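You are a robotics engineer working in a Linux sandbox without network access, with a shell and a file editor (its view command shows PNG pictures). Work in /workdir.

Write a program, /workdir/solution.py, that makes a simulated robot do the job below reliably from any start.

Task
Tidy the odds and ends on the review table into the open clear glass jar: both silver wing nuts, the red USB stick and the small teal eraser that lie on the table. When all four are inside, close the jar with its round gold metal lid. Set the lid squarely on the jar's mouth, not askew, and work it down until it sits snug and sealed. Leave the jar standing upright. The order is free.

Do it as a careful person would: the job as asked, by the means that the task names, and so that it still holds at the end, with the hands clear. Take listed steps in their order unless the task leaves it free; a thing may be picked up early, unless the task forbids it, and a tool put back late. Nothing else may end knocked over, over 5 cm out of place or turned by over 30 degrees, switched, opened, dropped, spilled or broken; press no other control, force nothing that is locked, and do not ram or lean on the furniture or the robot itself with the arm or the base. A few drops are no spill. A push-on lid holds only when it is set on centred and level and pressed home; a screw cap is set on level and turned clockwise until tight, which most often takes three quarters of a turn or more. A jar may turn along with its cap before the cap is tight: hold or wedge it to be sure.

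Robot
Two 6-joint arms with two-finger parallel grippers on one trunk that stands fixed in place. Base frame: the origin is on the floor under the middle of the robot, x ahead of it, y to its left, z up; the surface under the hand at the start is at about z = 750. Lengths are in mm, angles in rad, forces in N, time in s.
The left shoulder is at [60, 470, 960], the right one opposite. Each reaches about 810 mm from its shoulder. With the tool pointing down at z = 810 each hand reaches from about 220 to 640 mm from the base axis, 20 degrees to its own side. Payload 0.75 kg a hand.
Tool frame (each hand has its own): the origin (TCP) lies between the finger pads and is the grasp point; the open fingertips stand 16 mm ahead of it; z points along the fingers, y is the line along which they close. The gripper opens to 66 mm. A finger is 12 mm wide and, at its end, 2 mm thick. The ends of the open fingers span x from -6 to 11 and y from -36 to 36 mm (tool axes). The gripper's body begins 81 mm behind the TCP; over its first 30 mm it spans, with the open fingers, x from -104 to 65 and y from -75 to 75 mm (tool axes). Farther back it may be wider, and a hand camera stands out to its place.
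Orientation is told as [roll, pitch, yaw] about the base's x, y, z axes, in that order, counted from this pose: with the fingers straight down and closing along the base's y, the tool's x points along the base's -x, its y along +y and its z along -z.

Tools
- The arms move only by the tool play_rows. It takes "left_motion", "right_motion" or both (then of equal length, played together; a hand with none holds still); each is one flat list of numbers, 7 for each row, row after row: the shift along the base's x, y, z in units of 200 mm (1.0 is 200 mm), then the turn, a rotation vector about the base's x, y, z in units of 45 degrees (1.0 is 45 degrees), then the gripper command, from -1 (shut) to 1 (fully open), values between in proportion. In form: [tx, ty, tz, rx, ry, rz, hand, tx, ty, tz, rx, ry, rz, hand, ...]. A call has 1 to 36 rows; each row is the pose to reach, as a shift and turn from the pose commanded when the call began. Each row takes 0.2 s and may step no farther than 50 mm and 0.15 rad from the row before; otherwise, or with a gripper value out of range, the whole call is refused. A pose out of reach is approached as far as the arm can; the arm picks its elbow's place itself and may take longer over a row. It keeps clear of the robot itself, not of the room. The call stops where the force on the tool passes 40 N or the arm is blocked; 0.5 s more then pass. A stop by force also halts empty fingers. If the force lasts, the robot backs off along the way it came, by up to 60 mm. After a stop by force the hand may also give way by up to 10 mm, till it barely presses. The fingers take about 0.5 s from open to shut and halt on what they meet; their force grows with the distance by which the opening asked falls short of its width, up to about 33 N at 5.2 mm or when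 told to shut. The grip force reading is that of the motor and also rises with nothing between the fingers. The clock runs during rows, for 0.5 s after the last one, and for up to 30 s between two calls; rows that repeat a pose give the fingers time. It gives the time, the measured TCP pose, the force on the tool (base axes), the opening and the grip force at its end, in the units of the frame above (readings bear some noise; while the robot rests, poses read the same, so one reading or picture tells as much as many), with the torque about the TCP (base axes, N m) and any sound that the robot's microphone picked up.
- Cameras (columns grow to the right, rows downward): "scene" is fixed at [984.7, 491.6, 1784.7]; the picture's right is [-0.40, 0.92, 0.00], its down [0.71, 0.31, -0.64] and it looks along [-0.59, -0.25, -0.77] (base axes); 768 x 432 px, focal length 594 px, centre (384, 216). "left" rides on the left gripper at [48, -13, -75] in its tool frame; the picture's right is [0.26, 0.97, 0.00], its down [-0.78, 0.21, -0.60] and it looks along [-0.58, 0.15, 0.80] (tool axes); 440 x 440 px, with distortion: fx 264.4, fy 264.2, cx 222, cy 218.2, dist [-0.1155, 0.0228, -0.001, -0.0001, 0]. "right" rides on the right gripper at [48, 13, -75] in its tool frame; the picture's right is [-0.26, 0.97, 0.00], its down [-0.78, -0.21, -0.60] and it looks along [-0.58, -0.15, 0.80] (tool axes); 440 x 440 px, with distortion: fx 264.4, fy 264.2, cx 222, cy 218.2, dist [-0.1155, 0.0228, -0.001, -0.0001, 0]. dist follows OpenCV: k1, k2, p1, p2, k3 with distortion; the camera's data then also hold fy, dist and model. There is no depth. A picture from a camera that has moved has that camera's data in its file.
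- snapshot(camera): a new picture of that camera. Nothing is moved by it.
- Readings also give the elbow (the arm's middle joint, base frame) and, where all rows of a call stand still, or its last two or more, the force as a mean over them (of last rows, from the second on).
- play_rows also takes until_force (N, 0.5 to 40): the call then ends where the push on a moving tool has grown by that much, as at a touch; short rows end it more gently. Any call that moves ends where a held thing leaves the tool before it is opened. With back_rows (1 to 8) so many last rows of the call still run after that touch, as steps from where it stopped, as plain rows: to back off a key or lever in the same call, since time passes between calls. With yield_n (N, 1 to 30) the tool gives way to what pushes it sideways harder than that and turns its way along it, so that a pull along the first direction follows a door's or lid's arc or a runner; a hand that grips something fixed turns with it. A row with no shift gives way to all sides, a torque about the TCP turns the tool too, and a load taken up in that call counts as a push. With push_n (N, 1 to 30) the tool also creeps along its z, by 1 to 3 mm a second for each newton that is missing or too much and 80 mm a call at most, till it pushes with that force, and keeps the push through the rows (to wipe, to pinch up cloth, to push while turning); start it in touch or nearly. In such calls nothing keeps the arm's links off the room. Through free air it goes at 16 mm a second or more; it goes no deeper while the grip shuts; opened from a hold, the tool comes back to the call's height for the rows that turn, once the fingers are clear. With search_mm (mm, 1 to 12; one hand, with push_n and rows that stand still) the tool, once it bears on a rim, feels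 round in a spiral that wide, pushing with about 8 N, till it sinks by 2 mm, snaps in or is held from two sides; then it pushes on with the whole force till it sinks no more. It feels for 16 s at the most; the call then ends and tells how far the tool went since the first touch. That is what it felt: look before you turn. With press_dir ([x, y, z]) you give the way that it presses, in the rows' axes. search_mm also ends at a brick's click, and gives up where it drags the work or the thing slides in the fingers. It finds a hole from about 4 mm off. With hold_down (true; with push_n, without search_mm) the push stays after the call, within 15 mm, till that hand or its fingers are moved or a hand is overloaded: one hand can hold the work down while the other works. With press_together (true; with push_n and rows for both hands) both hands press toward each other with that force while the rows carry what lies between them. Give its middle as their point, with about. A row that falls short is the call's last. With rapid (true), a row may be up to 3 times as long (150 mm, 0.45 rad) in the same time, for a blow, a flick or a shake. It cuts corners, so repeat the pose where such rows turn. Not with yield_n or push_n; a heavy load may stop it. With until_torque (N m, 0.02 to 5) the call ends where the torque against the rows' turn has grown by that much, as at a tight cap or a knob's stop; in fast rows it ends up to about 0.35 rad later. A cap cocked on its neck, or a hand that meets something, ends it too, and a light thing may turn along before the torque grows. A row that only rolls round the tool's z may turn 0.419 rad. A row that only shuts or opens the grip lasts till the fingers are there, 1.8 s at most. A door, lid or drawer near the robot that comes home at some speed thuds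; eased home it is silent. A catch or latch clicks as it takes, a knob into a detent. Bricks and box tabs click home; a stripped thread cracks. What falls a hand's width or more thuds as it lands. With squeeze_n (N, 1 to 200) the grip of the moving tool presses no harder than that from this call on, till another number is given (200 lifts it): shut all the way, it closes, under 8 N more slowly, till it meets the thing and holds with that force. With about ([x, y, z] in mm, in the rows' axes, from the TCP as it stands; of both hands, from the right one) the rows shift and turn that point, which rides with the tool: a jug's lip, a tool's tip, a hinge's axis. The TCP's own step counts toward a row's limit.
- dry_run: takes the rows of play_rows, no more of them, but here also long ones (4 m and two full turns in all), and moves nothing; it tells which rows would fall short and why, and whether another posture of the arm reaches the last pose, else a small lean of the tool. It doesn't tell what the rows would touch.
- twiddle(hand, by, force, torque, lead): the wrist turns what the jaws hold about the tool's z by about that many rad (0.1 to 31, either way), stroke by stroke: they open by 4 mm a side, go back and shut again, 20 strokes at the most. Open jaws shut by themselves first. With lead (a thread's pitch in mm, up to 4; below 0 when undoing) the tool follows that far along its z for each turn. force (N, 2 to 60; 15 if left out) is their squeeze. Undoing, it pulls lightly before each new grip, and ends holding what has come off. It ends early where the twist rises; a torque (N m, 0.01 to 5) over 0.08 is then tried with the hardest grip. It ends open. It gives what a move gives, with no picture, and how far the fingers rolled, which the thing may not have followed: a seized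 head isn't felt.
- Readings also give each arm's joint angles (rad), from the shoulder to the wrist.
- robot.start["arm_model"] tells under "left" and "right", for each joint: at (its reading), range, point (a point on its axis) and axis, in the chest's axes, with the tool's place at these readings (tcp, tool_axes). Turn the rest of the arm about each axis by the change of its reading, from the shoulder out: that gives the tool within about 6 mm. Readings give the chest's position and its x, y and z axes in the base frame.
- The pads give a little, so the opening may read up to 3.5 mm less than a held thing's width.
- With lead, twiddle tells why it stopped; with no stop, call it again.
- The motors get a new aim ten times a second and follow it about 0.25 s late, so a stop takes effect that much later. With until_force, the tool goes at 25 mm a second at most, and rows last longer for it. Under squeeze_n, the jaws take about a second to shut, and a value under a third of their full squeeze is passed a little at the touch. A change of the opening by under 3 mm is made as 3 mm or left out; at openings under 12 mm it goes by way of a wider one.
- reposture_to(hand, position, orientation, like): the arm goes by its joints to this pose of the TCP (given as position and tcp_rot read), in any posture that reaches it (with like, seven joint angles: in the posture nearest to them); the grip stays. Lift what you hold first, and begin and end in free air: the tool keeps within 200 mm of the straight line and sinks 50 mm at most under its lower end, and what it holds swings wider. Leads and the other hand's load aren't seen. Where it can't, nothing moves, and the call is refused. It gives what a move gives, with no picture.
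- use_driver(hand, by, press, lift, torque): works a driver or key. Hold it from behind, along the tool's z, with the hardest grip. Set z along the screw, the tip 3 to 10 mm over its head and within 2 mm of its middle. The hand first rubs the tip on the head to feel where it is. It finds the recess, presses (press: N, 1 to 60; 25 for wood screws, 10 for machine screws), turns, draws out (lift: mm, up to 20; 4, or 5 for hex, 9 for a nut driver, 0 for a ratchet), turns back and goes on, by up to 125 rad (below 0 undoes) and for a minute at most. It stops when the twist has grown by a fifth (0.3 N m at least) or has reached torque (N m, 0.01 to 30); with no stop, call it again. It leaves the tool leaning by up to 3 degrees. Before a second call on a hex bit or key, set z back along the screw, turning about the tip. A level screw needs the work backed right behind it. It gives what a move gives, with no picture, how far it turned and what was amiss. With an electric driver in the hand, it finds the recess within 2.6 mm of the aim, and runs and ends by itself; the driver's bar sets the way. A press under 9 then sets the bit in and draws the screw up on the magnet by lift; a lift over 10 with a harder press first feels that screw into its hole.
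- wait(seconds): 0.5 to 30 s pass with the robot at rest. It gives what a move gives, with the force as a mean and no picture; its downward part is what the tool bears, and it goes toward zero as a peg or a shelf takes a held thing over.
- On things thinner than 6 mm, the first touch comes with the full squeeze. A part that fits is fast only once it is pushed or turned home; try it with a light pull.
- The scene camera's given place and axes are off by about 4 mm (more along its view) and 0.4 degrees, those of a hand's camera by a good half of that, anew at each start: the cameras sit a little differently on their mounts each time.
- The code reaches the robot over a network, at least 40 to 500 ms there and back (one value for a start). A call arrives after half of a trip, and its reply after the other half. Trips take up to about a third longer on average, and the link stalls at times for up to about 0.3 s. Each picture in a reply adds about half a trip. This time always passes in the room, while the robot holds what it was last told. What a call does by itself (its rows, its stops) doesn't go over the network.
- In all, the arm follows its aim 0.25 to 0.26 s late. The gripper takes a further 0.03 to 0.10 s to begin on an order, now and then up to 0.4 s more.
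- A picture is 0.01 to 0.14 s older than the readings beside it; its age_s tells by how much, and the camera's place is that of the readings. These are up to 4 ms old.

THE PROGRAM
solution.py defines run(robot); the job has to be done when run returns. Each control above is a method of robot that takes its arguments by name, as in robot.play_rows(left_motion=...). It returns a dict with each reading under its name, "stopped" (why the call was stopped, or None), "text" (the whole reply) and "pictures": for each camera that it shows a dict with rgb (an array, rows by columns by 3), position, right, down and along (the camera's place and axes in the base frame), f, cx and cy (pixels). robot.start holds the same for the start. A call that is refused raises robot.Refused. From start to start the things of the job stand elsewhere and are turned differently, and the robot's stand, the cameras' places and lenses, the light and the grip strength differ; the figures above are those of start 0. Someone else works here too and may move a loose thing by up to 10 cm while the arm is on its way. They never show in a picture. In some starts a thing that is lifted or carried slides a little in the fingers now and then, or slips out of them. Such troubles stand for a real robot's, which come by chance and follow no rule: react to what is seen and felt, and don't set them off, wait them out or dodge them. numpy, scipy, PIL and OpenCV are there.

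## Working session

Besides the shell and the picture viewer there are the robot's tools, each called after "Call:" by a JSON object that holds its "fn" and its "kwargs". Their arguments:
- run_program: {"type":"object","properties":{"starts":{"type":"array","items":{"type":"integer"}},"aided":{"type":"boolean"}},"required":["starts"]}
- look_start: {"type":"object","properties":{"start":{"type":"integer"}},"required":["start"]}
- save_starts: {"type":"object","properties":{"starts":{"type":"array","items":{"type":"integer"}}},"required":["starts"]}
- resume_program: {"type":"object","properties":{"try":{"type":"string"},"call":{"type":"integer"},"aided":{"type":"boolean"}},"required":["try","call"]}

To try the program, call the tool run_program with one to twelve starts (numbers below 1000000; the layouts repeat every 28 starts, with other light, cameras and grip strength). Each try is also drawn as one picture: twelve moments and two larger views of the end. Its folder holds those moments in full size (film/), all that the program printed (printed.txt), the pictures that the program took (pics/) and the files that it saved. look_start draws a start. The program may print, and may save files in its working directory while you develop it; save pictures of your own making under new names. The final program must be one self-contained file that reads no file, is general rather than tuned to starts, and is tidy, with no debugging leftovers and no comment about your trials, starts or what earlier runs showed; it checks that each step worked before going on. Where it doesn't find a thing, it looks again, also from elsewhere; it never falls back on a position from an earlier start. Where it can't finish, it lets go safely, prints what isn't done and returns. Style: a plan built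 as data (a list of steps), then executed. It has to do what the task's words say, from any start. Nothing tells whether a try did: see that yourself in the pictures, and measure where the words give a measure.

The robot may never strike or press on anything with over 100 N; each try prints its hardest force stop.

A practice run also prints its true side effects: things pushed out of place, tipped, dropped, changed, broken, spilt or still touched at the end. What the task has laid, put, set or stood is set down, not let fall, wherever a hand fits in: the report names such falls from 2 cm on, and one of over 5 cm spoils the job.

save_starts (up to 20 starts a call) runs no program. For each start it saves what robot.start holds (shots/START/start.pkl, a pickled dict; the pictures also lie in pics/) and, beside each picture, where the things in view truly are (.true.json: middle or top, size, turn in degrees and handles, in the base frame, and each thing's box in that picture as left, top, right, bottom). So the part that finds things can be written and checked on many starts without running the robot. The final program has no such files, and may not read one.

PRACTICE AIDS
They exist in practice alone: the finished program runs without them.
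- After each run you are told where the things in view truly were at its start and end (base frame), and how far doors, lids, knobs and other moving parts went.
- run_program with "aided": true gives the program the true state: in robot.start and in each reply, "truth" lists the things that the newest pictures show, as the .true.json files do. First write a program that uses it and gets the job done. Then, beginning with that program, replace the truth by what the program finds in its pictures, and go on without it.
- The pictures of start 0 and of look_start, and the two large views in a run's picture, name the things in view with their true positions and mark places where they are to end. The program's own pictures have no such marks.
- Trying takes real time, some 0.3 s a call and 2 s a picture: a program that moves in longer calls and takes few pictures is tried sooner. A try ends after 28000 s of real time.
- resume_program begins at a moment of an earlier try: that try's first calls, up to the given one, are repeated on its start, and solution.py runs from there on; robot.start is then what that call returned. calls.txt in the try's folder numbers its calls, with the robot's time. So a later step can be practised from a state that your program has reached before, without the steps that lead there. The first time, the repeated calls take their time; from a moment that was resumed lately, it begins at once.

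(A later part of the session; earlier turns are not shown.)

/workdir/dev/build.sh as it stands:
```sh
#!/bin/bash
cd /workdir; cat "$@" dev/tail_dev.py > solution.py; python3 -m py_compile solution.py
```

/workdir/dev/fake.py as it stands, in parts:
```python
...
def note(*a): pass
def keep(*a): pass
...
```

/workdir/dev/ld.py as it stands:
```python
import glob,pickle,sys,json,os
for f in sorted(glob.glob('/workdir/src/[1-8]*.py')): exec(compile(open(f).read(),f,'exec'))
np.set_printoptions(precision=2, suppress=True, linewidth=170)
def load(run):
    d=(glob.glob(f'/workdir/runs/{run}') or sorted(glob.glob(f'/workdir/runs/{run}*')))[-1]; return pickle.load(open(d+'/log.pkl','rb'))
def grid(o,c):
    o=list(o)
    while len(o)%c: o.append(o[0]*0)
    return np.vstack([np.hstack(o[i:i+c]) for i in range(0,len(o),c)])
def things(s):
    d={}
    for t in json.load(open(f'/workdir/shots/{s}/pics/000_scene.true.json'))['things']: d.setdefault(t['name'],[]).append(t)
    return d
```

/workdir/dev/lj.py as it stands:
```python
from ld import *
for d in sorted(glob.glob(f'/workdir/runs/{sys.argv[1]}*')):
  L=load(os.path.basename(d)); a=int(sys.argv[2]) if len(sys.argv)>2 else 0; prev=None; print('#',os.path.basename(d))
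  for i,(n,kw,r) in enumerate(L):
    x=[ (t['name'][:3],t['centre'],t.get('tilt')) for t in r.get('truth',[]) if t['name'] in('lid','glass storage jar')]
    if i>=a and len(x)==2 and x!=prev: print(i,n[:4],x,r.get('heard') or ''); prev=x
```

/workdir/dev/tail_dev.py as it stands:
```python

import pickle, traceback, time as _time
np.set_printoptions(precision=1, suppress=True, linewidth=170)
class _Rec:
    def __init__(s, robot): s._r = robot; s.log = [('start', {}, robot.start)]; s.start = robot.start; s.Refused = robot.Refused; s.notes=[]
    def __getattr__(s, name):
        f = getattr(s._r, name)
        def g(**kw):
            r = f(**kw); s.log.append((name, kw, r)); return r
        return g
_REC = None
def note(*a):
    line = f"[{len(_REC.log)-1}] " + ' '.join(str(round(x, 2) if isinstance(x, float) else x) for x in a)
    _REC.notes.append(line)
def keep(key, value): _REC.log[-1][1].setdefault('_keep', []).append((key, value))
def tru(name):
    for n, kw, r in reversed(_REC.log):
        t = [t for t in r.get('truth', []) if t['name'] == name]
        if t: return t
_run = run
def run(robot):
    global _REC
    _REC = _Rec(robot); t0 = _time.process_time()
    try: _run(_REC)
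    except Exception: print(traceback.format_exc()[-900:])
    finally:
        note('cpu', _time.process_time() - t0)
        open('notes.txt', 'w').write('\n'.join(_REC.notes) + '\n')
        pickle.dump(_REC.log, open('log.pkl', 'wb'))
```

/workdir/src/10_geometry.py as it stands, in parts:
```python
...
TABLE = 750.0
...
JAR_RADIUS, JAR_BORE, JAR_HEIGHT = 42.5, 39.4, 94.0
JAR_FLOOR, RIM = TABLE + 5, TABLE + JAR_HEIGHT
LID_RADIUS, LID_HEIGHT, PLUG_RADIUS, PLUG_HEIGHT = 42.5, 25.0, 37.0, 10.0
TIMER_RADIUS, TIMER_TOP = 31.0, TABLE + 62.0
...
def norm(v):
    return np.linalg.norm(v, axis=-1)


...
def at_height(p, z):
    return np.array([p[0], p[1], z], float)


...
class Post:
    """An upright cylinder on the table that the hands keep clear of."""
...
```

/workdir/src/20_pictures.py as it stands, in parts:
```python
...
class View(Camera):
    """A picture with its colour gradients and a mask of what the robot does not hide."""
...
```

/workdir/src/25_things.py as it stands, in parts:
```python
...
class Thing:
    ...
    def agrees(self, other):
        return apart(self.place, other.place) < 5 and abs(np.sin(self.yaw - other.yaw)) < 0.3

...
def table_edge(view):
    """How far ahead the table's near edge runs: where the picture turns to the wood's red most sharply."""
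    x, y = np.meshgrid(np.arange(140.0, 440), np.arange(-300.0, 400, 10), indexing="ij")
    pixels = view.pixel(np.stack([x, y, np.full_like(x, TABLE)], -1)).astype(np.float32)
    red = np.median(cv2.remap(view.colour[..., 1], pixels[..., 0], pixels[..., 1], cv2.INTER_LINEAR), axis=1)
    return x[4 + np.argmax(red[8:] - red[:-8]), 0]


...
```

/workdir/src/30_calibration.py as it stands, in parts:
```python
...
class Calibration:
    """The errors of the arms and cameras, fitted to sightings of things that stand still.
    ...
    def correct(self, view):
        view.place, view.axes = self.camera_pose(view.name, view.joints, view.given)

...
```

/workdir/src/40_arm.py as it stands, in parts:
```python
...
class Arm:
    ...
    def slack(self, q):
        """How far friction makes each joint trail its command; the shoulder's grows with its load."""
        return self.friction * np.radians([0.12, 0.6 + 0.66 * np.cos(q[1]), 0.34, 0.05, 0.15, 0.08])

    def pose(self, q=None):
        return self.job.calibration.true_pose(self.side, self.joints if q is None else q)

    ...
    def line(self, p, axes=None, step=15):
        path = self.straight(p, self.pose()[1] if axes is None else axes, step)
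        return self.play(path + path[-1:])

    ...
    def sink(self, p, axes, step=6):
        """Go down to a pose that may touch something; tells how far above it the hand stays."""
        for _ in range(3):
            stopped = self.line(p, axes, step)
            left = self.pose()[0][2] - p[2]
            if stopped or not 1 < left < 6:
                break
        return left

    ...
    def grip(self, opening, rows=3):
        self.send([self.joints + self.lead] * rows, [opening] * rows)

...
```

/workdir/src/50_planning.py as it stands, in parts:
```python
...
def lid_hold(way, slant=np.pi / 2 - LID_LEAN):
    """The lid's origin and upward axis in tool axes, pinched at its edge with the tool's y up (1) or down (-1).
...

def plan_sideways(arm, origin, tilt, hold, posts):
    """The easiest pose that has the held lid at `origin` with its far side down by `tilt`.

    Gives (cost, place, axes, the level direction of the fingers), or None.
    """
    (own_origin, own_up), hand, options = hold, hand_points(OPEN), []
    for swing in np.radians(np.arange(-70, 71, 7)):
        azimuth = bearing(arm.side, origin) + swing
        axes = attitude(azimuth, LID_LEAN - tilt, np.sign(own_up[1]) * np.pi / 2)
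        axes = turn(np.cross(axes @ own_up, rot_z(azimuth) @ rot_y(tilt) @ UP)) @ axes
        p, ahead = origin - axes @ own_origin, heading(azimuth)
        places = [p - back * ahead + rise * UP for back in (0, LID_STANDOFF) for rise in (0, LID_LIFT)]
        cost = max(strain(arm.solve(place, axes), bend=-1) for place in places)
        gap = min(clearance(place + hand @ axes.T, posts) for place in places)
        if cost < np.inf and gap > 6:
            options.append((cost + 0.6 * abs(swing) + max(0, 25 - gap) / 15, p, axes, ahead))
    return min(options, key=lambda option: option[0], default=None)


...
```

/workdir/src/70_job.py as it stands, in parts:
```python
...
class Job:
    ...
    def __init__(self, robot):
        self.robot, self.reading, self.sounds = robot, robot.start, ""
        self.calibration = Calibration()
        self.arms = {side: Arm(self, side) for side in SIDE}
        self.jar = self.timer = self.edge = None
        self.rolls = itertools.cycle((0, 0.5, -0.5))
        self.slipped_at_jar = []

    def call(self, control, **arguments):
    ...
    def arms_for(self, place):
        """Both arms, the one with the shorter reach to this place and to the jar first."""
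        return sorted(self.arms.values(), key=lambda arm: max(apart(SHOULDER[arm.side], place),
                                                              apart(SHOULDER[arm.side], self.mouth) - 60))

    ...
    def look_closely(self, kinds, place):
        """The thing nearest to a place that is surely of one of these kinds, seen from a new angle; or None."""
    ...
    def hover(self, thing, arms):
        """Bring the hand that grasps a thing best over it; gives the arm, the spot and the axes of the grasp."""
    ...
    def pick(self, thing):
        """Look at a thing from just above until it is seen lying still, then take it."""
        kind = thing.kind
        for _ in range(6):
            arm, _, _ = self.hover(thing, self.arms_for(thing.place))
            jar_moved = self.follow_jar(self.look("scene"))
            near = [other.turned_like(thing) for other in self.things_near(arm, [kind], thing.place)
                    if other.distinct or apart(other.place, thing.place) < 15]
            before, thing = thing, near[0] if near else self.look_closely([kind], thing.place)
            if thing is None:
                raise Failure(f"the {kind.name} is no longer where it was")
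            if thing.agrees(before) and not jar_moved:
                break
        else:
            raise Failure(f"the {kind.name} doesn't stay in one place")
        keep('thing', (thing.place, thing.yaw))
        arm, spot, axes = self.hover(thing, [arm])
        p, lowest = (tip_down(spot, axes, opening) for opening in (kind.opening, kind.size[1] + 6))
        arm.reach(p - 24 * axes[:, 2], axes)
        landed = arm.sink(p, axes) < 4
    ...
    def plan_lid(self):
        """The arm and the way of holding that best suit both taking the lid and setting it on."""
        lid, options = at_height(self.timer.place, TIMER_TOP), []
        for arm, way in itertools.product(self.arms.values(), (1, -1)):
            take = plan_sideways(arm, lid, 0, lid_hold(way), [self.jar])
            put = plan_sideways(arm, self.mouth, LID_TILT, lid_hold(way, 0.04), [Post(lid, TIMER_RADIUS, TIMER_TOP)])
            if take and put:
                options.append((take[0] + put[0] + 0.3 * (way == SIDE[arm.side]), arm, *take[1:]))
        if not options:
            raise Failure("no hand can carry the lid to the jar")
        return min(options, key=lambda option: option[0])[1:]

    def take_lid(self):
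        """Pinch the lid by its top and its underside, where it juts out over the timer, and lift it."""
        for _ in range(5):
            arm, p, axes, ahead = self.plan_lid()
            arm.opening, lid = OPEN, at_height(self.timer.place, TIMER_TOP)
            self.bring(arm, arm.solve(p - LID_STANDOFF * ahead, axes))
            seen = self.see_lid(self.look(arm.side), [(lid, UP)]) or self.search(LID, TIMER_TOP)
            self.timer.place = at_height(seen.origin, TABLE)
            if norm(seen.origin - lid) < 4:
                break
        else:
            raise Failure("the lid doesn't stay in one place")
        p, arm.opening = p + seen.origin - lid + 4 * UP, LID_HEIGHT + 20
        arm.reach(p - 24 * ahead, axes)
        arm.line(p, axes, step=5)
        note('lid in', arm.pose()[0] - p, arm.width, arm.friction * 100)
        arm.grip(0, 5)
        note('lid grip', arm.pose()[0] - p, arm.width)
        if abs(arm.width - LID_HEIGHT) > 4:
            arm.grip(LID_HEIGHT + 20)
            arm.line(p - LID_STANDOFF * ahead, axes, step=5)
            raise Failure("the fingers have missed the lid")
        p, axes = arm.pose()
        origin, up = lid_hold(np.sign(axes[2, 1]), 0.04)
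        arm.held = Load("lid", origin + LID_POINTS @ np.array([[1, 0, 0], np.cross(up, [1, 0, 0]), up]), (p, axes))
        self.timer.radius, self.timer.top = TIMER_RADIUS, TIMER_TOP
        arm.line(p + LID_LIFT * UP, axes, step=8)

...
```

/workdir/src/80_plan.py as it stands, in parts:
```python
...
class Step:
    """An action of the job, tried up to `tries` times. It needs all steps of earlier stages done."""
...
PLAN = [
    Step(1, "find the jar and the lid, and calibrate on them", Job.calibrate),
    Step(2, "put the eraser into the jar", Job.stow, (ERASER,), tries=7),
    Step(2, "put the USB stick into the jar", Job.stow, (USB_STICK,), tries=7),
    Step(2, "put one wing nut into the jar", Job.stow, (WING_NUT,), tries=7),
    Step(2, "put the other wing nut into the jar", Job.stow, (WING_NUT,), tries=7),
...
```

```bash
cd /workdir; python3 - <<'E'
import re
def sub(f,a,b):
    s=open(f).read(); assert s.count(a)==1,(f,a,s.count(a)); open(f,'w').write(s.replace(a,b))
sub('src/40_arm.py','''        return self.friction * np.radians([0.12, 0.6 + 0.66 * np.cos(q[1]), 0.34, 0.05, 0.15, 0.08])''',
'''        shoulder = 0.42 + 0.58 * np.cos(q[1]) + 0.38 * np.cos(q[1] + q[2])
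        return self.friction * np.radians([0.12, shoulder, 0.34, 0.05, 0.15, 0.08])''')
sub('src/50_planning.py','''def plan_sideways(arm, origin, tilt, hold, posts):
    """The easiest pose that has the held lid at `origin` with its far side down by `tilt`.

    Gives (cost, place, axes, the level direction of the fingers), or None.
    """''','''def plan_sideways(arm, origin, tilt, hold, posts, shunned=()):
    """The easiest pose that has the held lid at `origin` with its far side down by `tilt`.

    Gives (cost, place, axes, the level direction of the fingers), or None. That direction keeps
    away from the `shunned` ones.
    """''')
sub('src/50_planning.py','''        if cost < np.inf and gap > 6:
            options.append((cost + 0.6 * abs(swing) + max(0, 25 - gap) / 15, p, axes, ahead))''','''        if cost < np.inf and gap > 6:
            cost += 0.6 * abs(swing) + max(0, 25 - gap) / 15 + sum(5 * max(0, ahead @ way) for way in shunned)
            options.append((cost, p, axes, ahead))''')
sub('src/70_job.py','''        self.slipped_at_jar = []
''','''        self.slipped_at_jar, self.lid_pushes = [], []
''')
sub('src/70_job.py','lid_hold(way), [self.jar])','lid_hold(way), [self.jar], self.lid_pushes)')
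sub('src/70_job.py','''        arm.line(p, axes, step=5)
        note('lid in', arm.pose()[0] - p, arm.width, arm.friction * 100)
''','''        for _ in range(3):
            arm.line(p, axes, step=5)
            note('lid in', arm.pose()[0] - p, arm.width, arm.friction * 100, np.degrees(np.arctan2(ahead[1], ahead[0])), arm.side)
            if norm(arm.pose()[0] - p) < 3.5:
                break
''')
sub('src/70_job.py','''            arm.grip(LID_HEIGHT + 20)
''','''            self.lid_pushes.append(ahead)
            arm.grip(LID_HEIGHT + 20)
''')
sub('src/70_job.py','''        kind = thing.kind
        for _ in range(6):
            arm, _, _ = self.hover(thing, self.arms_for(thing.place))
''','''        kind, earlier = thing.kind, []
        for _ in range(6):
            arm, _, _ = self.hover(thing, self.arms_for(thing.place))
''')
sub('src/70_job.py','''            before, thing = thing, near[0] if near else self.look_closely([kind], thing.place)
''','''            earlier.append(thing)
            thing = near[0] if near else self.look_closely([kind], thing.place)
''')
sub('src/70_job.py','if thing.agrees(before) and not jar_moved:','if any(map(thing.agrees, earlier)) and not jar_moved:')
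E
cd dev; cat t41.py | head -30; cat > mkresume2.py <<'E'
# mkresume2.py RUN CALL FIRSTSTEP [extra code] -> xr.py  (for unaided logs)
from ld import *
L=load(sys.argv[1]); call=int(sys.argv[2])
e,m,l=[v for n,kw,r in L[:call+1] for k,v in kw.get('_keep',[]) if k=='cal'][-1]
cal=Calibration(); cal.error,cal.mount_shifts,cal.landmarks=e,m,l
for n,kw,r in L[1:]:
    if kw.get('camera')=='scene':
        v=View(r['pictures']['scene'],'scene'); cal.correct(v); edge=table_edge(v); break
extra=sys.argv[4] if len(sys.argv)>4 else 'pass'
open('xr.py','w').write(f'''
def restore(self):
    c = self.calibration
    c.error = {{k: np.array(v) for k, v in { {k:v.tolist() for k,v in cal.error.items()} }.items()}}
    c.mount_shifts = {{k: [np.array(x) for x in v] for k, v in { {k:[x.tolist() for x in v] for k,v in cal.mount_shifts.items()} }.items()}}
    c.landmarks = [np.array(x) for x in {[x.tolist() for x in cal.landmarks]}]
    keep('cal', (c.error, c.mount_shifts, c.landmarks))
    self.jar = Post(at_height(c.landmarks[0], TABLE), JAR_RADIUS, RIM)
    self.timer = Post(at_height(c.landmarks[1], TABLE), LID_RADIUS, TIMER_TOP + LID_HEIGHT)
    self.edge = {edge}
    for arm in self.arms.values(): arm.opening = arm.width
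    {extra}
PLAN[:] = [Step(1, 'restore', restore)] + PLAN[{sys.argv[3]}:]
''')
E
python3 mkresume2.py 025_start101 134 6 "self.lid_pushes.append(heading(0.7))"; cd ..; dev/build.sh src/[1-8]*.py dev/xr.py
```

```text
from ld import *
import re
def calib(L):
    cal=Calibration()
    for n,kw,r in L:
        for k,v in kw.get('_keep',[]):
            if k=='cal': cal.error,cal.mount_shifts,cal.landmarks=v
    lid=[t for t in L[0][2]['truth'] if t['name']=='lid'][0]['centre']
    return cal, at_height(cal.landmarks[1]-lid,0)
if __name__=='__main__':
  for d in sorted(glob.glob(f'/workdir/runs/{sys.argv[1]}*')):
    run=os.path.basename(d); L=load(run); cal,off=calib(L)
    N=open(d+'/notes.txt').read()
    a=int(re.findall(r'\[(\d+)\] lid grip',N)[-1]); b=int(re.findall(r'\[(\d+)\] lid down',N)[-1]); side=re.findall(r'\] lid (left|right)',N)[0]
    print('#',run,off)
    for i in range(a-1,b+4):
        n,kw,r=L[i]
        if 'time' not in r: continue
        if i>a+1 and i<b-1 and not (L[i+1][0]=='snapshot'): continue
        p,A=cal.true_pose(side,read_joints(r,side))
        t=[t for t in r.get('truth',[]) if t['name']=='lid']; j=[t for t in r.get('truth',[]) if t['name']=='glass storage jar']
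        if not t: continue
        t=t[0]; c=np.array(t['centre'])+off; ah=unit(at_height(A[:,2],0))
        s=f"{i} mid in tool {np.round((c-p)@A,1)} tilt {t.get('tilt')} w {r[side+'_width']} lean {np.degrees(np.arccos(-A[2,2])):.0f}"
        if j and i>=b-1: e=np.array(t['centre'])-j[0]['centre']; s+=f" | lid-jar ahead {e@ah:.1f} side {e@np.cross(UP,ah):.1f} z {t['centre'][2]} jar {j[0]['centre']} {j[0].get('tilt')} F {r[side+'_force']}"
        print(s)
```

Call:
{"fn": "resume_program", "kwargs": {"try": "025_start101", "call": 134, "aided": true}}

```text
start 101: the program ran to its end; ended at 401 s after 50 calls; force stops 0; side effects: none; picture: runs/027_start101/film.png
truly, at the start (base frame, mm): wing nut middle [470.0, 80.0, 760.0], turned -52.0 degrees; glass storage jar middle [353.0, 83.0, 797.0], turned 68.0 degrees; wing nut middle [440.0, 323.0, 760.0], turned -160.0 degrees; usb stick middle [357.0, 393.0, 754.0], turned 25.0 degrees; eraser middle [543.0, -336.0, 756.0], turned 121.0 degrees; lid middle [470.0, -120.0, 825.0], turned -90.0 degrees; dial middle [470.0, -120.0, 798.0], turned to 0.0 degrees (shut 0.0, open 355.0); kitchen timer middle [470.0, -120.0, 767.0], turned -90.0 degrees; padlock middle [640.0, -100.0, 757.0], turned -70.0 degrees; index card middle [625.0, -230.0, 751.0], turned -87.0 degrees
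truly, at the end (base frame, mm): wing nut middle [344.0, 86.0, 773.0], turned 62.0 degrees; glass storage jar middle [353.0, 83.0, 797.0], turned 68.0 degrees; wing nut middle [378.0, 68.0, 764.0], turned 59.0 degrees; usb stick middle [342.0, 98.0, 769.0], turned 42.0 degrees; eraser middle [359.0, 77.0, 761.0], turned -109.0 degrees; lid middle [353.0, 83.0, 847.0], turned -61.0 degrees; rubber stamp middle [630.0, -380.0, 785.0], turned -90.0 degrees
truly, parts that move: dial turns from 0 (shut) to 355 (open) degrees: 0 at the start, 0 to 0 on the way, 0 at the end; ink pad lid turns from 0 (shut) to 150 (open) degrees: -0 at the start, -0 to -0 on the way, -0 at the end; calliper slider slides from 0 (shut) to 145 (open) mm: 12 at the start, 12 to 12 on the way, 12 at the end; scale power button slides from 0 (shut) to 2 (open) mm: -0 at the start, -0 to -0 on the way, -0 at the end; tare button slides from 0 (shut) to 2 (open) mm: -0 at the start, -0 to -0 on the way, -0 at the end
The jar is filled and sealed.
```

```bash
cd /workdir/dev; cut -c1-170 ../runs/027_start101/notes.txt; python3 lj.py 027
```

```text
[0] == restore
[0] == set the lid on the jar
[5] jar [-0.   0.1  0. ] left 0.99 1.0
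[9] lid left [7.2 5.8 0.4] [0.8 0.5 0. ] 0.94 0.69 1.0
[11] lid left [-0.1  0.2  1. ] [0.2 0.3 0. ] 0.92 0.63 1.0
[18] lid in [-1.8  1.7 -4.9] 44.8 [126.  112.8  99.4 125.2 126.  115.9] -89.41 left
[19] lid in [ 0.3 -1.  -0.7] 44.8 [133.9 112.8  99.4 125.2 124.5 115.9] -89.41 left
[20] lid grip [ 0.3 -1.  -0.4] 24.3
[22] lid left [-0.5 -5.3 -0.5] [ 5.7 -0.3  0. ] 0.81 0.55 0.89
[22] hold [ 3.  11.2 51.3] [  0.4 -99.9  -3.3]
[25] lid left [ 4.6 -8.3 -8.9] [ 6.   5.5 -0. ] 0.77 0.54 0.8
[25] hold [ 3.8 17.6 57.4] [ -1.  -99.3 -12.1]
[30] lid left [ 4.4 -7.3 -9.5] [10.9  7.8  0. ] 0.76 0.49 0.8
[30] hold [ 3.5 17.6 57.1] [  0.5 -99.4 -10.9]
[30] below (array([-0.8, -0.1,  0. ]), np.float64(0.94))
[34] lid down [-0.3 -0.5  2. ] 14.3
[37] == square the lid in the jar's mouth
[41] lid left [ 0.5 -0.7 -1.4] [-0.5 -0.2  0. ] 0.96 0.71 1.0
[41] == press the lid home
[44] free [ 3.8 -5.4  6.8] [-1.2  2.1  2.6]
[45] push 3 [-4.3  6.   3.6] [-1.4  2.2  1.9] 
[46] push 3 [-9.5 10.8  5.1] [-1.3  2.3  1.6] snap
[49] lid left [ 0.   0.2 -2.7] [-0.4 -0.2  0. ] 0.95 0.71 1.0
[49] == take the hands clear
[50] cpu 3.86
# 027_start101
0 star [('gla', [353.0, 83.0, 797.0], 0), ('lid', [478.0, -114.0, 825.0], 0)] 
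20 play [('gla', [353.0, 83.0, 797.0], 0), ('lid', [478.0, -116.0, 827.0], 5)] 
21 play [('gla', [353.0, 83.0, 797.0], 0), ('lid', [480.0, -123.0, 890.0], 7)] 
23 play [('gla', [353.0, 83.0, 797.0], 0), ('lid', [356.0, 78.0, 905.0], 12)] 
24 play [('gla', [353.0, 83.0, 797.0], 0), ('lid', [355.0, 78.0, 873.0], 12)] 
26 play [('gla', [353.0, 83.0, 797.0], 0), ('lid', [357.0, 81.0, 901.0], 17)] 
27 play [('gla', [353.0, 83.0, 797.0], 0), ('lid', [354.0, 81.0, 878.0], 17)] 
28 play [('gla', [353.0, 83.0, 797.0], 0), ('lid', [356.0, 78.0, 882.0], 17)] 
29 play [('gla', [353.0, 83.0, 797.0], 0), ('lid', [355.0, 79.0, 881.0], 17)] 
31 play [('gla', [353.0, 83.0, 797.0], 0), ('lid', [354.0, 82.0, 872.0], 17)] 
32 play [('gla', [353.0, 83.0, 797.0], 0), ('lid', [355.0, 81.0, 871.0], 16)] 
33 play [('gla', [353.0, 83.0, 797.0], 0), ('lid', [355.0, 80.0, 872.0], 17)] 
34 play [('gla', [353.0, 83.0, 797.0], 0), ('lid', [355.0, 80.0, 862.0], 16)] 
35 play [('gla', [353.0, 83.0, 797.0], 0), ('lid', [357.0, 79.0, 860.0], 20)] 
36 play [('gla', [353.0, 83.0, 797.0], 0), ('lid', [353.0, 83.0, 848.0], 0)] 
45 play [('gla', [353.0, 83.0, 797.0], 0), ('lid', [353.0, 83.0, 848.0], 1)] 
46 play [('gla', [353.0, 83.0, 797.0], 0), ('lid', [353.0, 83.0, 847.0], 0)] snap
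```

```bash
cd /workdir; dev/build.sh src/[1-8]*.py
```

```text
(no output)
```

Call:
{"fn": "run_program", "kwargs": {"starts": [106,107,108,109,110,111,112,113,114,115,116,117]}}

```text
start 106: the program ran to its end; ended at 385 s after 206 calls; force stops 0; side effects: none; picture: runs/028_start106/film.png
truly, at the start (base frame, mm): wing nut middle [554.0, 97.0, 760.0], turned 13.0 degrees; glass storage jar middle [410.0, -48.0, 797.0], turned -100.0 degrees; wing nut middle [440.0, 242.0, 760.0], turned -76.0 degrees; usb stick middle [590.0, 274.0, 754.0], turned -140.0 degrees; eraser middle [533.0, -260.0, 756.0], turned -112.0 degrees; lid middle [520.0, -170.0, 825.0], turned -90.0 degrees; dial middle [520.0, -170.0, 798.0], turned to 0.0 degrees (shut 0.0, open 355.0); kitchen timer middle [520.0, -170.0, 767.0], turned -90.0 degrees; padlock middle [690.0, -150.0, 757.0], turned -70.0 degrees; index card middle [675.0, -280.0, 751.0], turned -87.0 degrees
truly, at the end (base frame, mm): wing nut middle [413.0, -60.0, 766.0], turned -101.0 degrees; glass storage jar middle [410.0, -48.0, 797.0], turned -100.0 degrees; wing nut middle [395.0, -67.0, 765.0], turned 40.0 degrees; usb stick middle [389.0, -42.0, 764.0], turned 74.0 degrees; eraser middle [426.0, -50.0, 766.0], turned -93.0 degrees; dial middle [520.0, -170.0, 798.0], turned to 0.0 degrees (shut 0.0, open 355.0)
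truly, parts that move: dial turns from 0 (shut) to 355 (open) degrees: 0 at the start, 0 to 0 on the way, 0 at the end; calliper slider slides from 0 (shut) to 145 (open) mm: 12 at the start, 12 to 12 on the way, 12 at the end; torch button slides from 0 (shut) to 2 (open) mm: -0 at the start, -0 to -0 on the way, -0 at the end; tare button slides from 0 (shut) to 2 (open) mm: -0 at the start, -0 to -0 on the way, -0 at the end; scale power button slides from 0 (shut) to 2 (open) mm: -0 at the start, -0 to -0 on the way, -0 at the end; ink pad lid turns from 0 (shut) to 150 (open) degrees: -0 at the start, -0 to -0 on the way, -0 at the end; small carton lid turns from 0 (shut) to 150 (open) degrees: -0 at the start, -0 to -0 on the way, -0 at the end
Trying to put one wing nut into the jar: the wing nut catches on the jar's rim.
The jar is filled and sealed.

start 107: the program ran to its end; ended at 411 s after 199 calls; force stops 0; side effects: none; picture: runs/028_start107/film.png
truly, at the start (base frame, mm): wing nut middle [333.0, 88.0, 760.0], turned -53.0 degrees; glass storage jar middle [486.0, -105.0, 797.0], turned 59.0 degrees; wing nut middle [322.0, -1.0, 760.0], turned -65.0 degrees; usb stick middle [362.0, 217.0, 754.0], turned -144.0 degrees; eraser middle [415.0, -451.0, 756.0], turned -152.0 degrees; lid middle [470.0, -220.0, 825.0], turned -90.0 degrees; dial middle [470.0, -220.0, 798.0], turned to 0.0 degrees (shut 0.0, open 355.0); kitchen timer middle [470.0, -220.0, 767.0], turned -90.0 degrees
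truly, at the end (base frame, mm): wing nut middle [487.0, -121.0, 773.0], turned -25.0 degrees; glass storage jar middle [486.0, -105.0, 797.0], turned 60.0 degrees; wing nut middle [508.0, -117.0, 765.0], turned -97.0 degrees; usb stick middle [469.0, -96.0, 768.0], turned 70.0 degrees; eraser middle [486.0, -103.0, 761.0], turned -138.0 degrees; dial middle [470.0, -220.0, 798.0], turned to -0.0 degrees (shut 0.0, open 355.0); kitchen timer middle [470.0, -220.0, 767.0], turned -90.0 degrees; rubber stamp middle [630.0, -480.0, 785.0], turned -90.0 degrees
truly, parts that move: dial turns from 0 (shut) to 355 (open) degrees: 0 at the start, 0 to 0 on the way, -0 at the end; calliper slider slides from 0 (shut) to 145 (open) mm: 12 at the start, 12 to 12 on the way, 12 at the end; tare button slides from 0 (shut) to 2 (open) mm: -0 at the start, -0 to -0 on the way, -0 at the end; ink pad lid turns from 0 (shut) to 150 (open) degrees: -0 at the start, -0 to -0 on the way, -0 at the end; torch button slides from 0 (shut) to 2 (open) mm: -0 at the start, -0 to -0 on the way, -0 at the end; scale power button slides from 0 (shut) to 2 (open) mm: -0 at the start, -0 to -0 on the way, -0 at the end; small carton lid turns from 0 (shut) to 150 (open) degrees: -0 at the start, -0 to -0 on the way, -0 at the end
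Trying to square the lid in the jar's mouth: the right hand doesn't get to [ 460. -118.  896.].
The jar is filled and sealed.

start 108: the program ran to its end; ended at 330 s after 169 calls; force stops 0; side effects: none; picture: runs/028_start108/film.png
truly, at the start (base frame, mm): wing nut middle [486.0, 84.0, 760.0], turned 87.0 degrees; glass storage jar middle [408.0, -43.0, 797.0], turned 92.0 degrees; wing nut middle [451.0, 178.0, 760.0], turned -71.0 degrees; usb stick middle [354.0, 300.0, 754.0], turned -160.0 degrees; eraser middle [529.0, -309.0, 756.0], turned 146.0 degrees; lid middle [470.0, -220.0, 825.0], turned -90.0 degrees; dial middle [470.0, -220.0, 798.0], turned to 0.0 degrees (shut 0.0, open 355.0); kitchen timer middle [470.0, -220.0, 767.0], turned -90.0 degrees
truly, at the end (base frame, mm): wing nut middle [426.0, -54.0, 777.0], turned 151.0 degrees; glass storage jar middle [410.0, -41.0, 797.0], turned 91.0 degrees; wing nut middle [428.0, -48.0, 765.0], turned 51.0 degrees; usb stick middle [401.0, -61.0, 776.0], turned 159.0 degrees; eraser middle [407.0, -42.0, 761.0], turned 51.0 degrees; dial middle [470.0, -220.0, 798.0], turned to 0.0 degrees (shut 0.0, open 355.0); kitchen timer middle [470.0, -220.0, 767.0], turned -90.0 degrees; rubber stamp middle [630.0, -480.0, 785.0], turned -90.0 degrees
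truly, parts that move: dial turns from 0 (shut) to 355 (open) degrees: 0 at the start, 0 to 0 on the way, 0 at the end; calliper slider slides from 0 (shut) to 145 (open) mm: 12 at the start, 12 to 12 on the way, 12 at the end; tare button slides from 0 (shut) to 2 (open) mm: -0 at the start, -0 to -0 on the way, -0 at the end; ink pad lid turns from 0 (shut) to 150 (open) degrees: -0 at the start, -0 to -0 on the way, -0 at the end; torch button slides from 0 (shut) to 2 (open) mm: -0 at the start, -0 to -0 on the way, -0 at the end; scale power button slides from 0 (shut) to 2 (open) mm: -0 at the start, -0 to -0 on the way, -0 at the end; small carton lid turns from 0 (shut) to 150 (open) degrees: -0 at the start, -0 to -0 on the way, -0 at the end
The jar is filled and sealed.

start 109: the program ran to its end; ended at 322 s after 161 calls; force stops 0; side effects: none; picture: runs/028_start109/film.png
truly, at the start (base frame, mm): wing nut middle [515.0, 178.0, 760.0], turned -4.0 degrees; glass storage jar middle [438.0, 9.0, 797.0], turned -147.0 degrees; wing nut middle [409.0, 164.0, 760.0], turned -82.0 degrees; usb stick middle [358.0, 249.0, 754.0], turned -140.0 degrees; eraser middle [434.0, -257.0, 756.0], turned 123.0 degrees; lid middle [520.0, -220.0, 825.0], turned -90.0 degrees; dial middle [520.0, -220.0, 798.0], turned to 0.0 degrees (shut 0.0, open 355.0); kitchen timer middle [520.0, -220.0, 767.0], turned -90.0 degrees
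truly, at the end (base frame, mm): wing nut middle [460.0, 9.0, 765.0], turned -52.0 degrees; glass storage jar middle [439.0, 12.0, 797.0], turned -148.0 degrees; wing nut middle [462.0, 23.0, 764.0], turned 58.0 degrees; usb stick middle [441.0, 22.0, 771.0], turned -146.0 degrees; eraser middle [434.0, 9.0, 761.0], turned -69.0 degrees; dial middle [520.0, -220.0, 798.0], turned to 0.0 degrees (shut 0.0, open 355.0); kitchen timer middle [520.0, -220.0, 767.0], turned -90.0 degrees
truly, parts that move: dial turns from 0 (shut) to 355 (open) degrees: 0 at the start, 0 to 0 on the way, 0 at the end; calliper slider slides from 0 (shut) to 145 (open) mm: 12 at the start, 12 to 12 on the way, 12 at the end; ink pad lid turns from 0 (shut) to 150 (open) degrees: -0 at the start, -0 to -0 on the way, -0 at the end; torch button slides from 0 (shut) to 2 (open) mm: -0 at the start, -0 to -0 on the way, -0 at the end; tare button slides from 0 (shut) to 2 (open) mm: -0 at the start, -0 to -0 on the way, -0 at the end; scale power button slides from 0 (shut) to 2 (open) mm: -0 at the start, -0 to -0 on the way, -0 at the end; small carton lid turns from 0 (shut) to 150 (open) degrees: -0 at the start, -0 to -0 on the way, -0 at the end
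The jar is filled and sealed.

start 110: the program ran to its end; ended at 382 s after 155 calls; force stops 0; side effects: none; picture: runs/028_start110/film.png
truly, at the start (base frame, mm): wing nut middle [453.0, 188.0, 760.0], turned -125.0 degrees; glass storage jar middle [379.0, 32.0, 797.0], turned 89.0 degrees; wing nut middle [291.0, 193.0, 760.0], turned 13.0 degrees; usb stick middle [373.0, 398.0, 754.0], turned -136.0 degrees; eraser middle [299.0, -364.0, 756.0], turned -131.0 degrees; lid middle [420.0, -170.0, 825.0], turned -90.0 degrees; dial middle [420.0, -170.0, 798.0], turned to 0.0 degrees (shut 0.0, open 355.0); kitchen timer middle [420.0, -170.0, 767.0], turned -90.0 degrees; padlock middle [590.0, -150.0, 757.0], turned -70.0 degrees; digital calliper middle [574.0, 49.0, 754.0], turned -90.0 degrees; calliper slider middle [583.0, 106.0, 757.0], slid to 12.0 (shut 0.0, open 145.0); index card middle [575.0, -280.0, 751.0], turned -87.0 degrees
truly, at the end (base frame, mm): wing nut middle [378.0, 34.0, 785.0], turned 128.0 degrees; glass storage jar middle [379.0, 32.0, 797.0], turned 89.0 degrees; wing nut middle [381.0, 31.0, 800.0], turned -51.0 degrees; usb stick middle [385.0, 33.0, 771.0], turned 111.0 degrees; eraser middle [382.0, 32.0, 761.0], turned 177.0 degrees; rubber stamp middle [580.0, -430.0, 785.0], turned -90.0 degrees; dial middle [420.0, -170.0, 798.0], turned to 0.0 degrees (shut 0.0, open 355.0); kitchen timer middle [420.0, -170.0, 767.0], turned -90.0 degrees; scale power button middle [594.0, 296.0, 768.0], slid to -0.0 (shut 0.0, open 2.0); index card middle [575.0, -280.0, 751.0], turned -87.0 degrees; small carton lid middle [651.0, 549.0, 779.0], turned to -0.0 degrees (shut 0.0, open 150.0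)
truly, parts that move: dial turns from 0 (shut) to 355 (open) degrees: 0 at the start, 0 to 0 on the way, 0 at the end; calliper slider slides from 0 (shut) to 145 (open) mm: 12 at the start, 12 to 12 on the way, 12 at the end; scale power button slides from 0 (shut) to 2 (open) mm: -0 at the start, -0 to -0 on the way, -0 at the end; small carton lid turns from 0 (shut) to 150 (open) degrees: -0 at the start, -0 to -0 on the way, -0 at the end; torch button slides from 0 (shut) to 2 (open) mm: -0 at the start, -0 to -0 on the way, -0 at the end; tare button slides from 0 (shut) to 2 (open) mm: -0 at the start, -0 to -0 on the way, -0 at the end; ink pad lid turns from 0 (shut) to 150 (open) degrees: -0 at the start, -0 to -0 on the way, -0 at the end
The jar is filled and sealed.

start 111: the program ran to its end; ended at 367 s after 178 calls; force stops 0; side effects: none; picture: runs/028_start111/film.png
truly, at the start (base frame, mm): wing nut middle [449.0, 144.0, 760.0], turned -2.0 degrees; glass storage jar middle [445.0, 37.0, 797.0], turned 146.0 degrees; wing nut middle [434.0, 280.0, 760.0], turned -96.0 degrees; usb stick middle [354.0, 378.0, 754.0], turned 22.0 degrees; eraser middle [353.0, -327.0, 756.0], turned 7.0 degrees; lid middle [470.0, -120.0, 825.0], turned -90.0 degrees; dial middle [470.0, -120.0, 798.0], turned to 0.0 degrees (shut 0.0, open 355.0); kitchen timer middle [470.0, -120.0, 767.0], turned -90.0 degrees; calliper slider middle [633.0, 156.0, 757.0], slid to 12.0 (shut 0.0, open 145.0); tare button middle [644.0, 254.0, 768.0], slid to -0.0 (shut 0.0, open 2.0); digital calliper middle [624.0, 99.0, 754.0], turned -90.0 degrees; padlock middle [640.0, -100.0, 757.0], turned -70.0 degrees; scale power button middle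 [644.0, 346.0, 768.0], slid to -0.0 (shut 0.0, open 2.0); index card middle [625.0, -230.0, 751.0], turned -87.0 degrees; digital scale middle [700.0, 300.0, 760.0], turned -90.0 degrees
truly, at the end (base frame, mm): wing nut middle [449.0, 22.0, 770.0], turned 36.0 degrees; glass storage jar middle [446.0, 38.0, 797.0], turned 146.0 degrees; wing nut middle [462.0, 14.0, 772.0], turned -142.0 degrees; usb stick middle [443.0, 56.0, 766.0], turned 12.0 degrees; eraser middle [442.0, 34.0, 761.0], turned -14.0 degrees; rubber stamp middle [630.0, -380.0, 785.0], turned -90.0 degrees
truly, parts that move: dial turns from 0 (shut) to 355 (open) degrees: 0 at the start, 0 to 0 on the way, 0 at the end; calliper slider slides from 0 (shut) to 145 (open) mm: 12 at the start, 12 to 12 on the way, 12 at the end; tare button slides from 0 (shut) to 2 (open) mm: -0 at the start, -0 to -0 on the way, -0 at the end; scale power button slides from 0 (shut) to 2 (open) mm: -0 at the start, -0 to -0 on the way, -0 at the end; torch button slides from 0 (shut) to 2 (open) mm: -0 at the start, -0 to -0 on the way, -0 at the end; ink pad lid turns from 0 (shut) to 150 (open) degrees: -0 at the start, -0 to -0 on the way, -0 at the end; small carton lid turns from 0 (shut) to 150 (open) degrees: -0 at the start, -0 to -0 on the way, -0 at the end
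The jar is filled and sealed.

start 112: the program ran to its end; ended at 382 s after 190 calls; force stops 0; side effects: none; picture: runs/028_start112/film.png
truly, at the start (base frame, mm): wing nut middle [597.0, 141.0, 760.0], turned -36.0 degrees; glass storage jar middle [457.0, 31.0, 797.0], turned 167.0 degrees; wing nut middle [350.0, 55.0, 760.0], turned 138.0 degrees; usb stick middle [414.0, 349.0, 754.0], turned 152.0 degrees; eraser middle [495.0, -413.0, 756.0], turned -5.0 degrees; lid middle [520.0, -170.0, 825.0], turned -90.0 degrees; dial middle [520.0, -170.0, 798.0], turned to 0.0 degrees (shut 0.0, open 355.0); kitchen timer middle [520.0, -170.0, 767.0], turned -90.0 degrees
truly, at the end (base frame, mm): wing nut middle [452.0, 0.0, 766.0], turned 149.0 degrees; glass storage jar middle [457.0, 31.0, 797.0], turned 166.0 degrees; wing nut middle [456.0, 5.0, 766.0], turned -178.0 degrees; usb stick middle [451.0, 31.0, 776.0], turned 54.0 degrees; eraser middle [456.0, 27.0, 761.0], turned -14.0 degrees; dial middle [520.0, -170.0, 798.0], turned to 0.0 degrees (shut 0.0, open 355.0)
truly, parts that move: dial turns from 0 (shut) to 355 (open) degrees: 0 at the start, 0 to 0 on the way, 0 at the end; ink pad lid turns from 0 (shut) to 150 (open) degrees: -0 at the start, -0 to -0 on the way, -0 at the end; calliper slider slides from 0 (shut) to 145 (open) mm: 12 at the start, 12 to 12 on the way, 12 at the end; tare button slides from 0 (shut) to 2 (open) mm: -0 at the start, -0 to -0 on the way, -0 at the end; torch button slides from 0 (shut) to 2 (open) mm: -0 at the start, -0 to -0 on the way, -0 at the end; scale power button slides from 0 (shut) to 2 (open) mm: -0 at the start, -0 to -0 on the way, -0 at the end;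 small carton lid turns from 0 (shut) to 150 (open) degrees: -0 at the start, -0 to -0 on the way, -0 at the end
Trying to put the other wing nut into the jar: the left hand doesn't get to [462.  24. 876.].
The jar is filled and sealed.

start 113: the program ran to its end; ended at 417 s after 172 calls; force stops 0; side effects: none; picture: runs/028_start113/film.png
truly, at the start (base frame, mm): wing nut middle [405.0, 157.0, 760.0], turned -134.0 degrees; glass storage jar middle [384.0, -44.0, 797.0], turned -58.0 degrees; wing nut middle [510.0, 98.0, 760.0], turned -149.0 degrees; usb stick middle [394.0, 357.0, 754.0], turned -32.0 degrees; eraser middle [596.0, -308.0, 756.0], turned 165.0 degrees; lid middle [520.0, -170.0, 825.0], turned -90.0 degrees; dial middle [520.0, -170.0, 798.0], turned to 0.0 degrees (shut 0.0, open 355.0); kitchen timer middle [520.0, -170.0, 767.0], turned -90.0 degrees
truly, at the end (base frame, mm): wing nut middle [400.0, -67.0, 779.0], turned -153.0 degrees; glass storage jar middle [385.0, -43.0, 797.0], turned -59.0 degrees; wing nut middle [383.0, -70.0, 763.0], turned -163.0 degrees; usb stick middle [388.0, -34.0, 771.0], turned -60.0 degrees; eraser middle [383.0, -50.0, 761.0], turned -163.0 degrees; dial middle [520.0, -170.0, 798.0], turned to 0.0 degrees (shut 0.0, open 355.0)
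truly, parts that move: dial turns from 0 (shut) to 355 (open) degrees: 0 at the start, 0 to 0 on the way, 0 at the end; ink pad lid turns from 0 (shut) to 150 (open) degrees: -0 at the start, -0 to -0 on the way, -0 at the end; torch button slides from 0 (shut) to 2 (open) mm: -0 at the start, -0 to -0 on the way, -0 at the end; calliper slider slides from 0 (shut) to 145 (open) mm: 12 at the start, 12 to 12 on the way, 12 at the end; tare button slides from 0 (shut) to 2 (open) mm: -0 at the start, -0 to -0 on the way, -0 at the end; scale power button slides from 0 (shut) to 2 (open) mm: -0 at the start, -0 to -0 on the way, -0 at the end; small carton lid turns from 0 (shut) to 150 (open) degrees: -0 at the start, -0 to -0 on the way, -0 at the end
The jar is filled and sealed.

start 114: the program ran to its end; ended at 443 s after 219 calls; force stops 0; side effects: none; picture: runs/028_start114/film.png
truly, at the start (base frame, mm): wing nut middle [414.0, 236.0, 760.0], turned -126.0 degrees; glass storage jar middle [480.0, -56.0, 797.0], turned -11.0 degrees; wing nut middle [500.0, 182.0, 760.0], turned 119.0 degrees; usb stick middle [578.0, 243.0, 754.0], turned 123.0 degrees; eraser middle [501.0, -385.0, 756.0], turned -81.0 degrees; lid middle [520.0, -170.0, 825.0], turned -90.0 degrees; dial middle [520.0, -170.0, 798.0], turned to 0.0 degrees (shut 0.0, open 355.0); kitchen timer middle [520.0, -170.0, 767.0], turned -90.0 degrees; padlock middle [690.0, -150.0, 757.0], turned -70.0 degrees
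truly, at the end (base frame, mm): wing nut middle [431.0, -84.0, 776.0], turned 85.0 degrees; glass storage jar middle [405.0, -77.0, 797.0], turned -10.0 degrees; usb stick middle [415.0, -69.0, 770.0], turned 136.0 degrees; eraser middle [395.0, -69.0, 761.0], turned 54.0 degrees; dial middle [520.0, -170.0, 798.0], turned to 0.0 degrees (shut 0.0, open 355.0); lid middle [405.0, -77.0, 847.0], turned -78.0 degrees
truly, parts that move: dial turns from 0 (shut) to 355 (open) degrees: 0 at the start, 0 to 0 on the way, 0 at the end; calliper slider slides from 0 (shut) to 145 (open) mm: 12 at the start, 12 to 12 on the way, 12 at the end; torch button slides from 0 (shut) to 2 (open) mm: -0 at the start, -0 to -0 on the way, -0 at the end; tare button slides from 0 (shut) to 2 (open) mm: -0 at the start, -0 to -0 on the way, -0 at the end; ink pad lid turns from 0 (shut) to 150 (open) degrees: -0 at the start, -0 to -0 on the way, -0 at the end; scale power button slides from 0 (shut) to 2 (open) mm: -0 at the start, -0 to -0 on the way, -0 at the end
Trying to find the jar and the lid, and calibrate on them: the pictures of the jar and the lid don't agree.
The jar is filled and sealed.

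start 115: the program ran to its end; ended at 420 s after 192 calls; force stops 0; side effects: none; picture: runs/028_start115/film.png
truly, at the start (base frame, mm): wing nut middle [451.0, 167.0, 760.0], turned -40.0 degrees; glass storage jar middle [341.0, 7.0, 797.0], turned -32.0 degrees; wing nut middle [462.0, 241.0, 760.0], turned 102.0 degrees; usb stick middle [354.0, 345.0, 754.0], turned -73.0 degrees; eraser middle [392.0, -350.0, 756.0], turned -3.0 degrees; lid middle [470.0, -120.0, 825.0], turned -90.0 degrees; dial middle [470.0, -120.0, 798.0], turned to 0.0 degrees (shut 0.0, open 355.0); kitchen timer middle [470.0, -120.0, 767.0], turned -90.0 degrees
truly, at the end (base frame, mm): wing nut middle [343.0, 1.0, 776.0], turned -56.0 degrees; glass storage jar middle [341.0, 7.0, 797.0], turned -32.0 degrees; wing nut middle [341.0, 35.0, 770.0], turned 36.0 degrees; usb stick middle [354.0, 19.0, 759.0], turned -41.0 degrees; eraser middle [340.0, 2.0, 761.0], turned -42.0 degrees; rubber stamp middle [630.0, -380.0, 785.0], turned -90.0 degrees; scale power button middle [644.0, 346.0, 768.0], slid to -0.0 (shut 0.0, open 2.0); dial middle [470.0, -120.0, 798.0], turned to 0.0 degrees (shut 0.0, open 355.0)
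truly, parts that move: dial turns from 0 (shut) to 355 (open) degrees: 0 at the start, 0 to 0 on the way, 0 at the end; calliper slider slides from 0 (shut) to 145 (open) mm: 12 at the start, 12 to 12 on the way, 12 at the end; ink pad lid turns from 0 (shut) to 150 (open) degrees: -0 at the start, -0 to -0 on the way, -0 at the end; torch button slides from 0 (shut) to 2 (open) mm: -0 at the start, -0 to -0 on the way, -0 at the end; tare button slides from 0 (shut) to 2 (open) mm: -0 at the start, -0 to -0 on the way, -0 at the end; scale power button slides from 0 (shut) to 2 (open) mm: -0 at the start, -0 to -0 on the way, -0 at the end; small carton lid turns from 0 (shut) to 150 (open) degrees: -0 at the start, -0 to -0 on the way, -0 at the end
The jar is filled and sealed.

start 116: the program ran to its end; ended at 383 s after 167 calls; force stops 0; side effects: none; picture: runs/028_start116/film.png
truly, at the start (base frame, mm): wing nut middle [447.0, 113.0, 760.0], turned -176.0 degrees; glass storage jar middle [348.0, -85.0, 797.0], turned 112.0 degrees; wing nut middle [356.0, 96.0, 760.0], turned 142.0 degrees; usb stick middle [365.0, 330.0, 754.0], turned 46.0 degrees; eraser middle [496.0, -246.0, 756.0], turned -151.0 degrees; lid middle [470.0, -170.0, 825.0], turned -90.0 degrees; dial middle [470.0, -170.0, 798.0], turned to 0.0 degrees (shut 0.0, open 355.0); kitchen timer middle [470.0, -170.0, 767.0], turned -90.0 degrees; calliper slider middle [633.0, 106.0, 757.0], slid to 12.0 (shut 0.0, open 145.0); digital calliper middle [624.0, 49.0, 754.0], turned -90.0 degrees; tare button middle [644.0, 204.0, 768.0], slid to -0.0 (shut 0.0, open 2.0); scale power button middle [644.0, 296.0, 768.0], slid to -0.0 (shut 0.0, open 2.0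)
truly, at the end (base frame, mm): wing nut middle [366.0, -91.0, 776.0], turned 113.0 degrees; glass storage jar middle [348.0, -85.0, 797.0], turned 112.0 degrees; wing nut middle [365.0, -88.0, 763.0], turned 43.0 degrees; usb stick middle [341.0, -70.0, 771.0], turned 26.0 degrees; eraser middle [342.0, -83.0, 761.0], turned -112.0 degrees; dial middle [470.0, -170.0, 798.0], turned to 0.0 degrees (shut 0.0, open 355.0); lid middle [348.0, -85.0, 847.0], turned -73.0 degrees; rubber stamp middle [630.0, -430.0, 785.0], turned -90.0 degrees; kitchen timer middle [470.0, -170.0, 767.0], turned -90.0 degrees
truly, parts that move: dial turns from 0 (shut) to 355 (open) degrees: 0 at the start, 0 to 0 on the way, 0 at the end; calliper slider slides from 0 (shut) to 145 (open) mm: 12 at the start, 12 to 12 on the way, 12 at the end; tare button slides from 0 (shut) to 2 (open) mm: -0 at the start, -0 to -0 on the way, -0 at the end; scale power button slides from 0 (shut) to 2 (open) mm: -0 at the start, -0 to -0 on the way, -0 at the end; ink pad lid turns from 0 (shut) to 150 (open) degrees: -0 at the start, -0 to -0 on the way, -0 at the end; torch button slides from 0 (shut) to 2 (open) mm: -0 at the start, -0 to -0 on the way, -0 at the end; small carton lid turns from 0 (shut) to 150 (open) degrees: -0 at the start, -0 to -0 on the way, -0 at the end
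The jar is filled and sealed.

start 117: the program ran to its end; ended at 312 s after 162 calls; force stops 0; side effects: none; picture: runs/028_start117/film.png
truly, at the start (base frame, mm): wing nut middle [581.0, 111.0, 760.0], turned 44.0 degrees; glass storage jar middle [464.0, 13.0, 797.0], turned -142.0 degrees; wing nut middle [367.0, 153.0, 760.0], turned 33.0 degrees; usb stick middle [445.0, 396.0, 754.0], turned 84.0 degrees; eraser middle [381.0, -266.0, 756.0], turned -125.0 degrees; lid middle [520.0, -170.0, 825.0], turned -90.0 degrees; dial middle [520.0, -170.0, 798.0], turned to 0.0 degrees (shut 0.0, open 355.0); kitchen timer middle [520.0, -170.0, 767.0], turned -90.0 degrees; padlock middle [690.0, -150.0, 757.0], turned -70.0 degrees
truly, at the end (base frame, mm): wing nut middle [464.0, -12.0, 766.0], turned 12.0 degrees; glass storage jar middle [464.0, 13.0, 797.0], turned -142.0 degrees; wing nut middle [489.0, 23.0, 761.0], turned -92.0 degrees; usb stick middle [473.0, 10.0, 771.0], turned 119.0 degrees; eraser middle [457.0, 13.0, 761.0], turned -144.0 degrees; dial middle [520.0, -170.0, 798.0], turned to -0.0 degrees (shut 0.0, open 355.0)
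truly, parts that move: dial turns from 0 (shut) to 355 (open) degrees: 0 at the start, 0 to 0 on the way, -0 at the end; calliper slider slides from 0 (shut) to 145 (open) mm: 12 at the start, 12 to 12 on the way, 12 at the end; torch button slides from 0 (shut) to 2 (open) mm: -0 at the start, -0 to -0 on the way, -0 at the end; tare button slides from 0 (shut) to 2 (open) mm: -0 at the start, -0 to -0 on the way, -0 at the end; ink pad lid turns from 0 (shut) to 150 (open) degrees: -0 at the start, -0 to -0 on the way, -0 at the end; scale power button slides from 0 (shut) to 2 (open) mm: -0 at the start, -0 to -0 on the way, -0 at the end; small carton lid turns from 0 (shut) to 150 (open) degrees: -0 at the start, -0 to -0 on the way, -0 at the end
The jar is filled and sealed.
```

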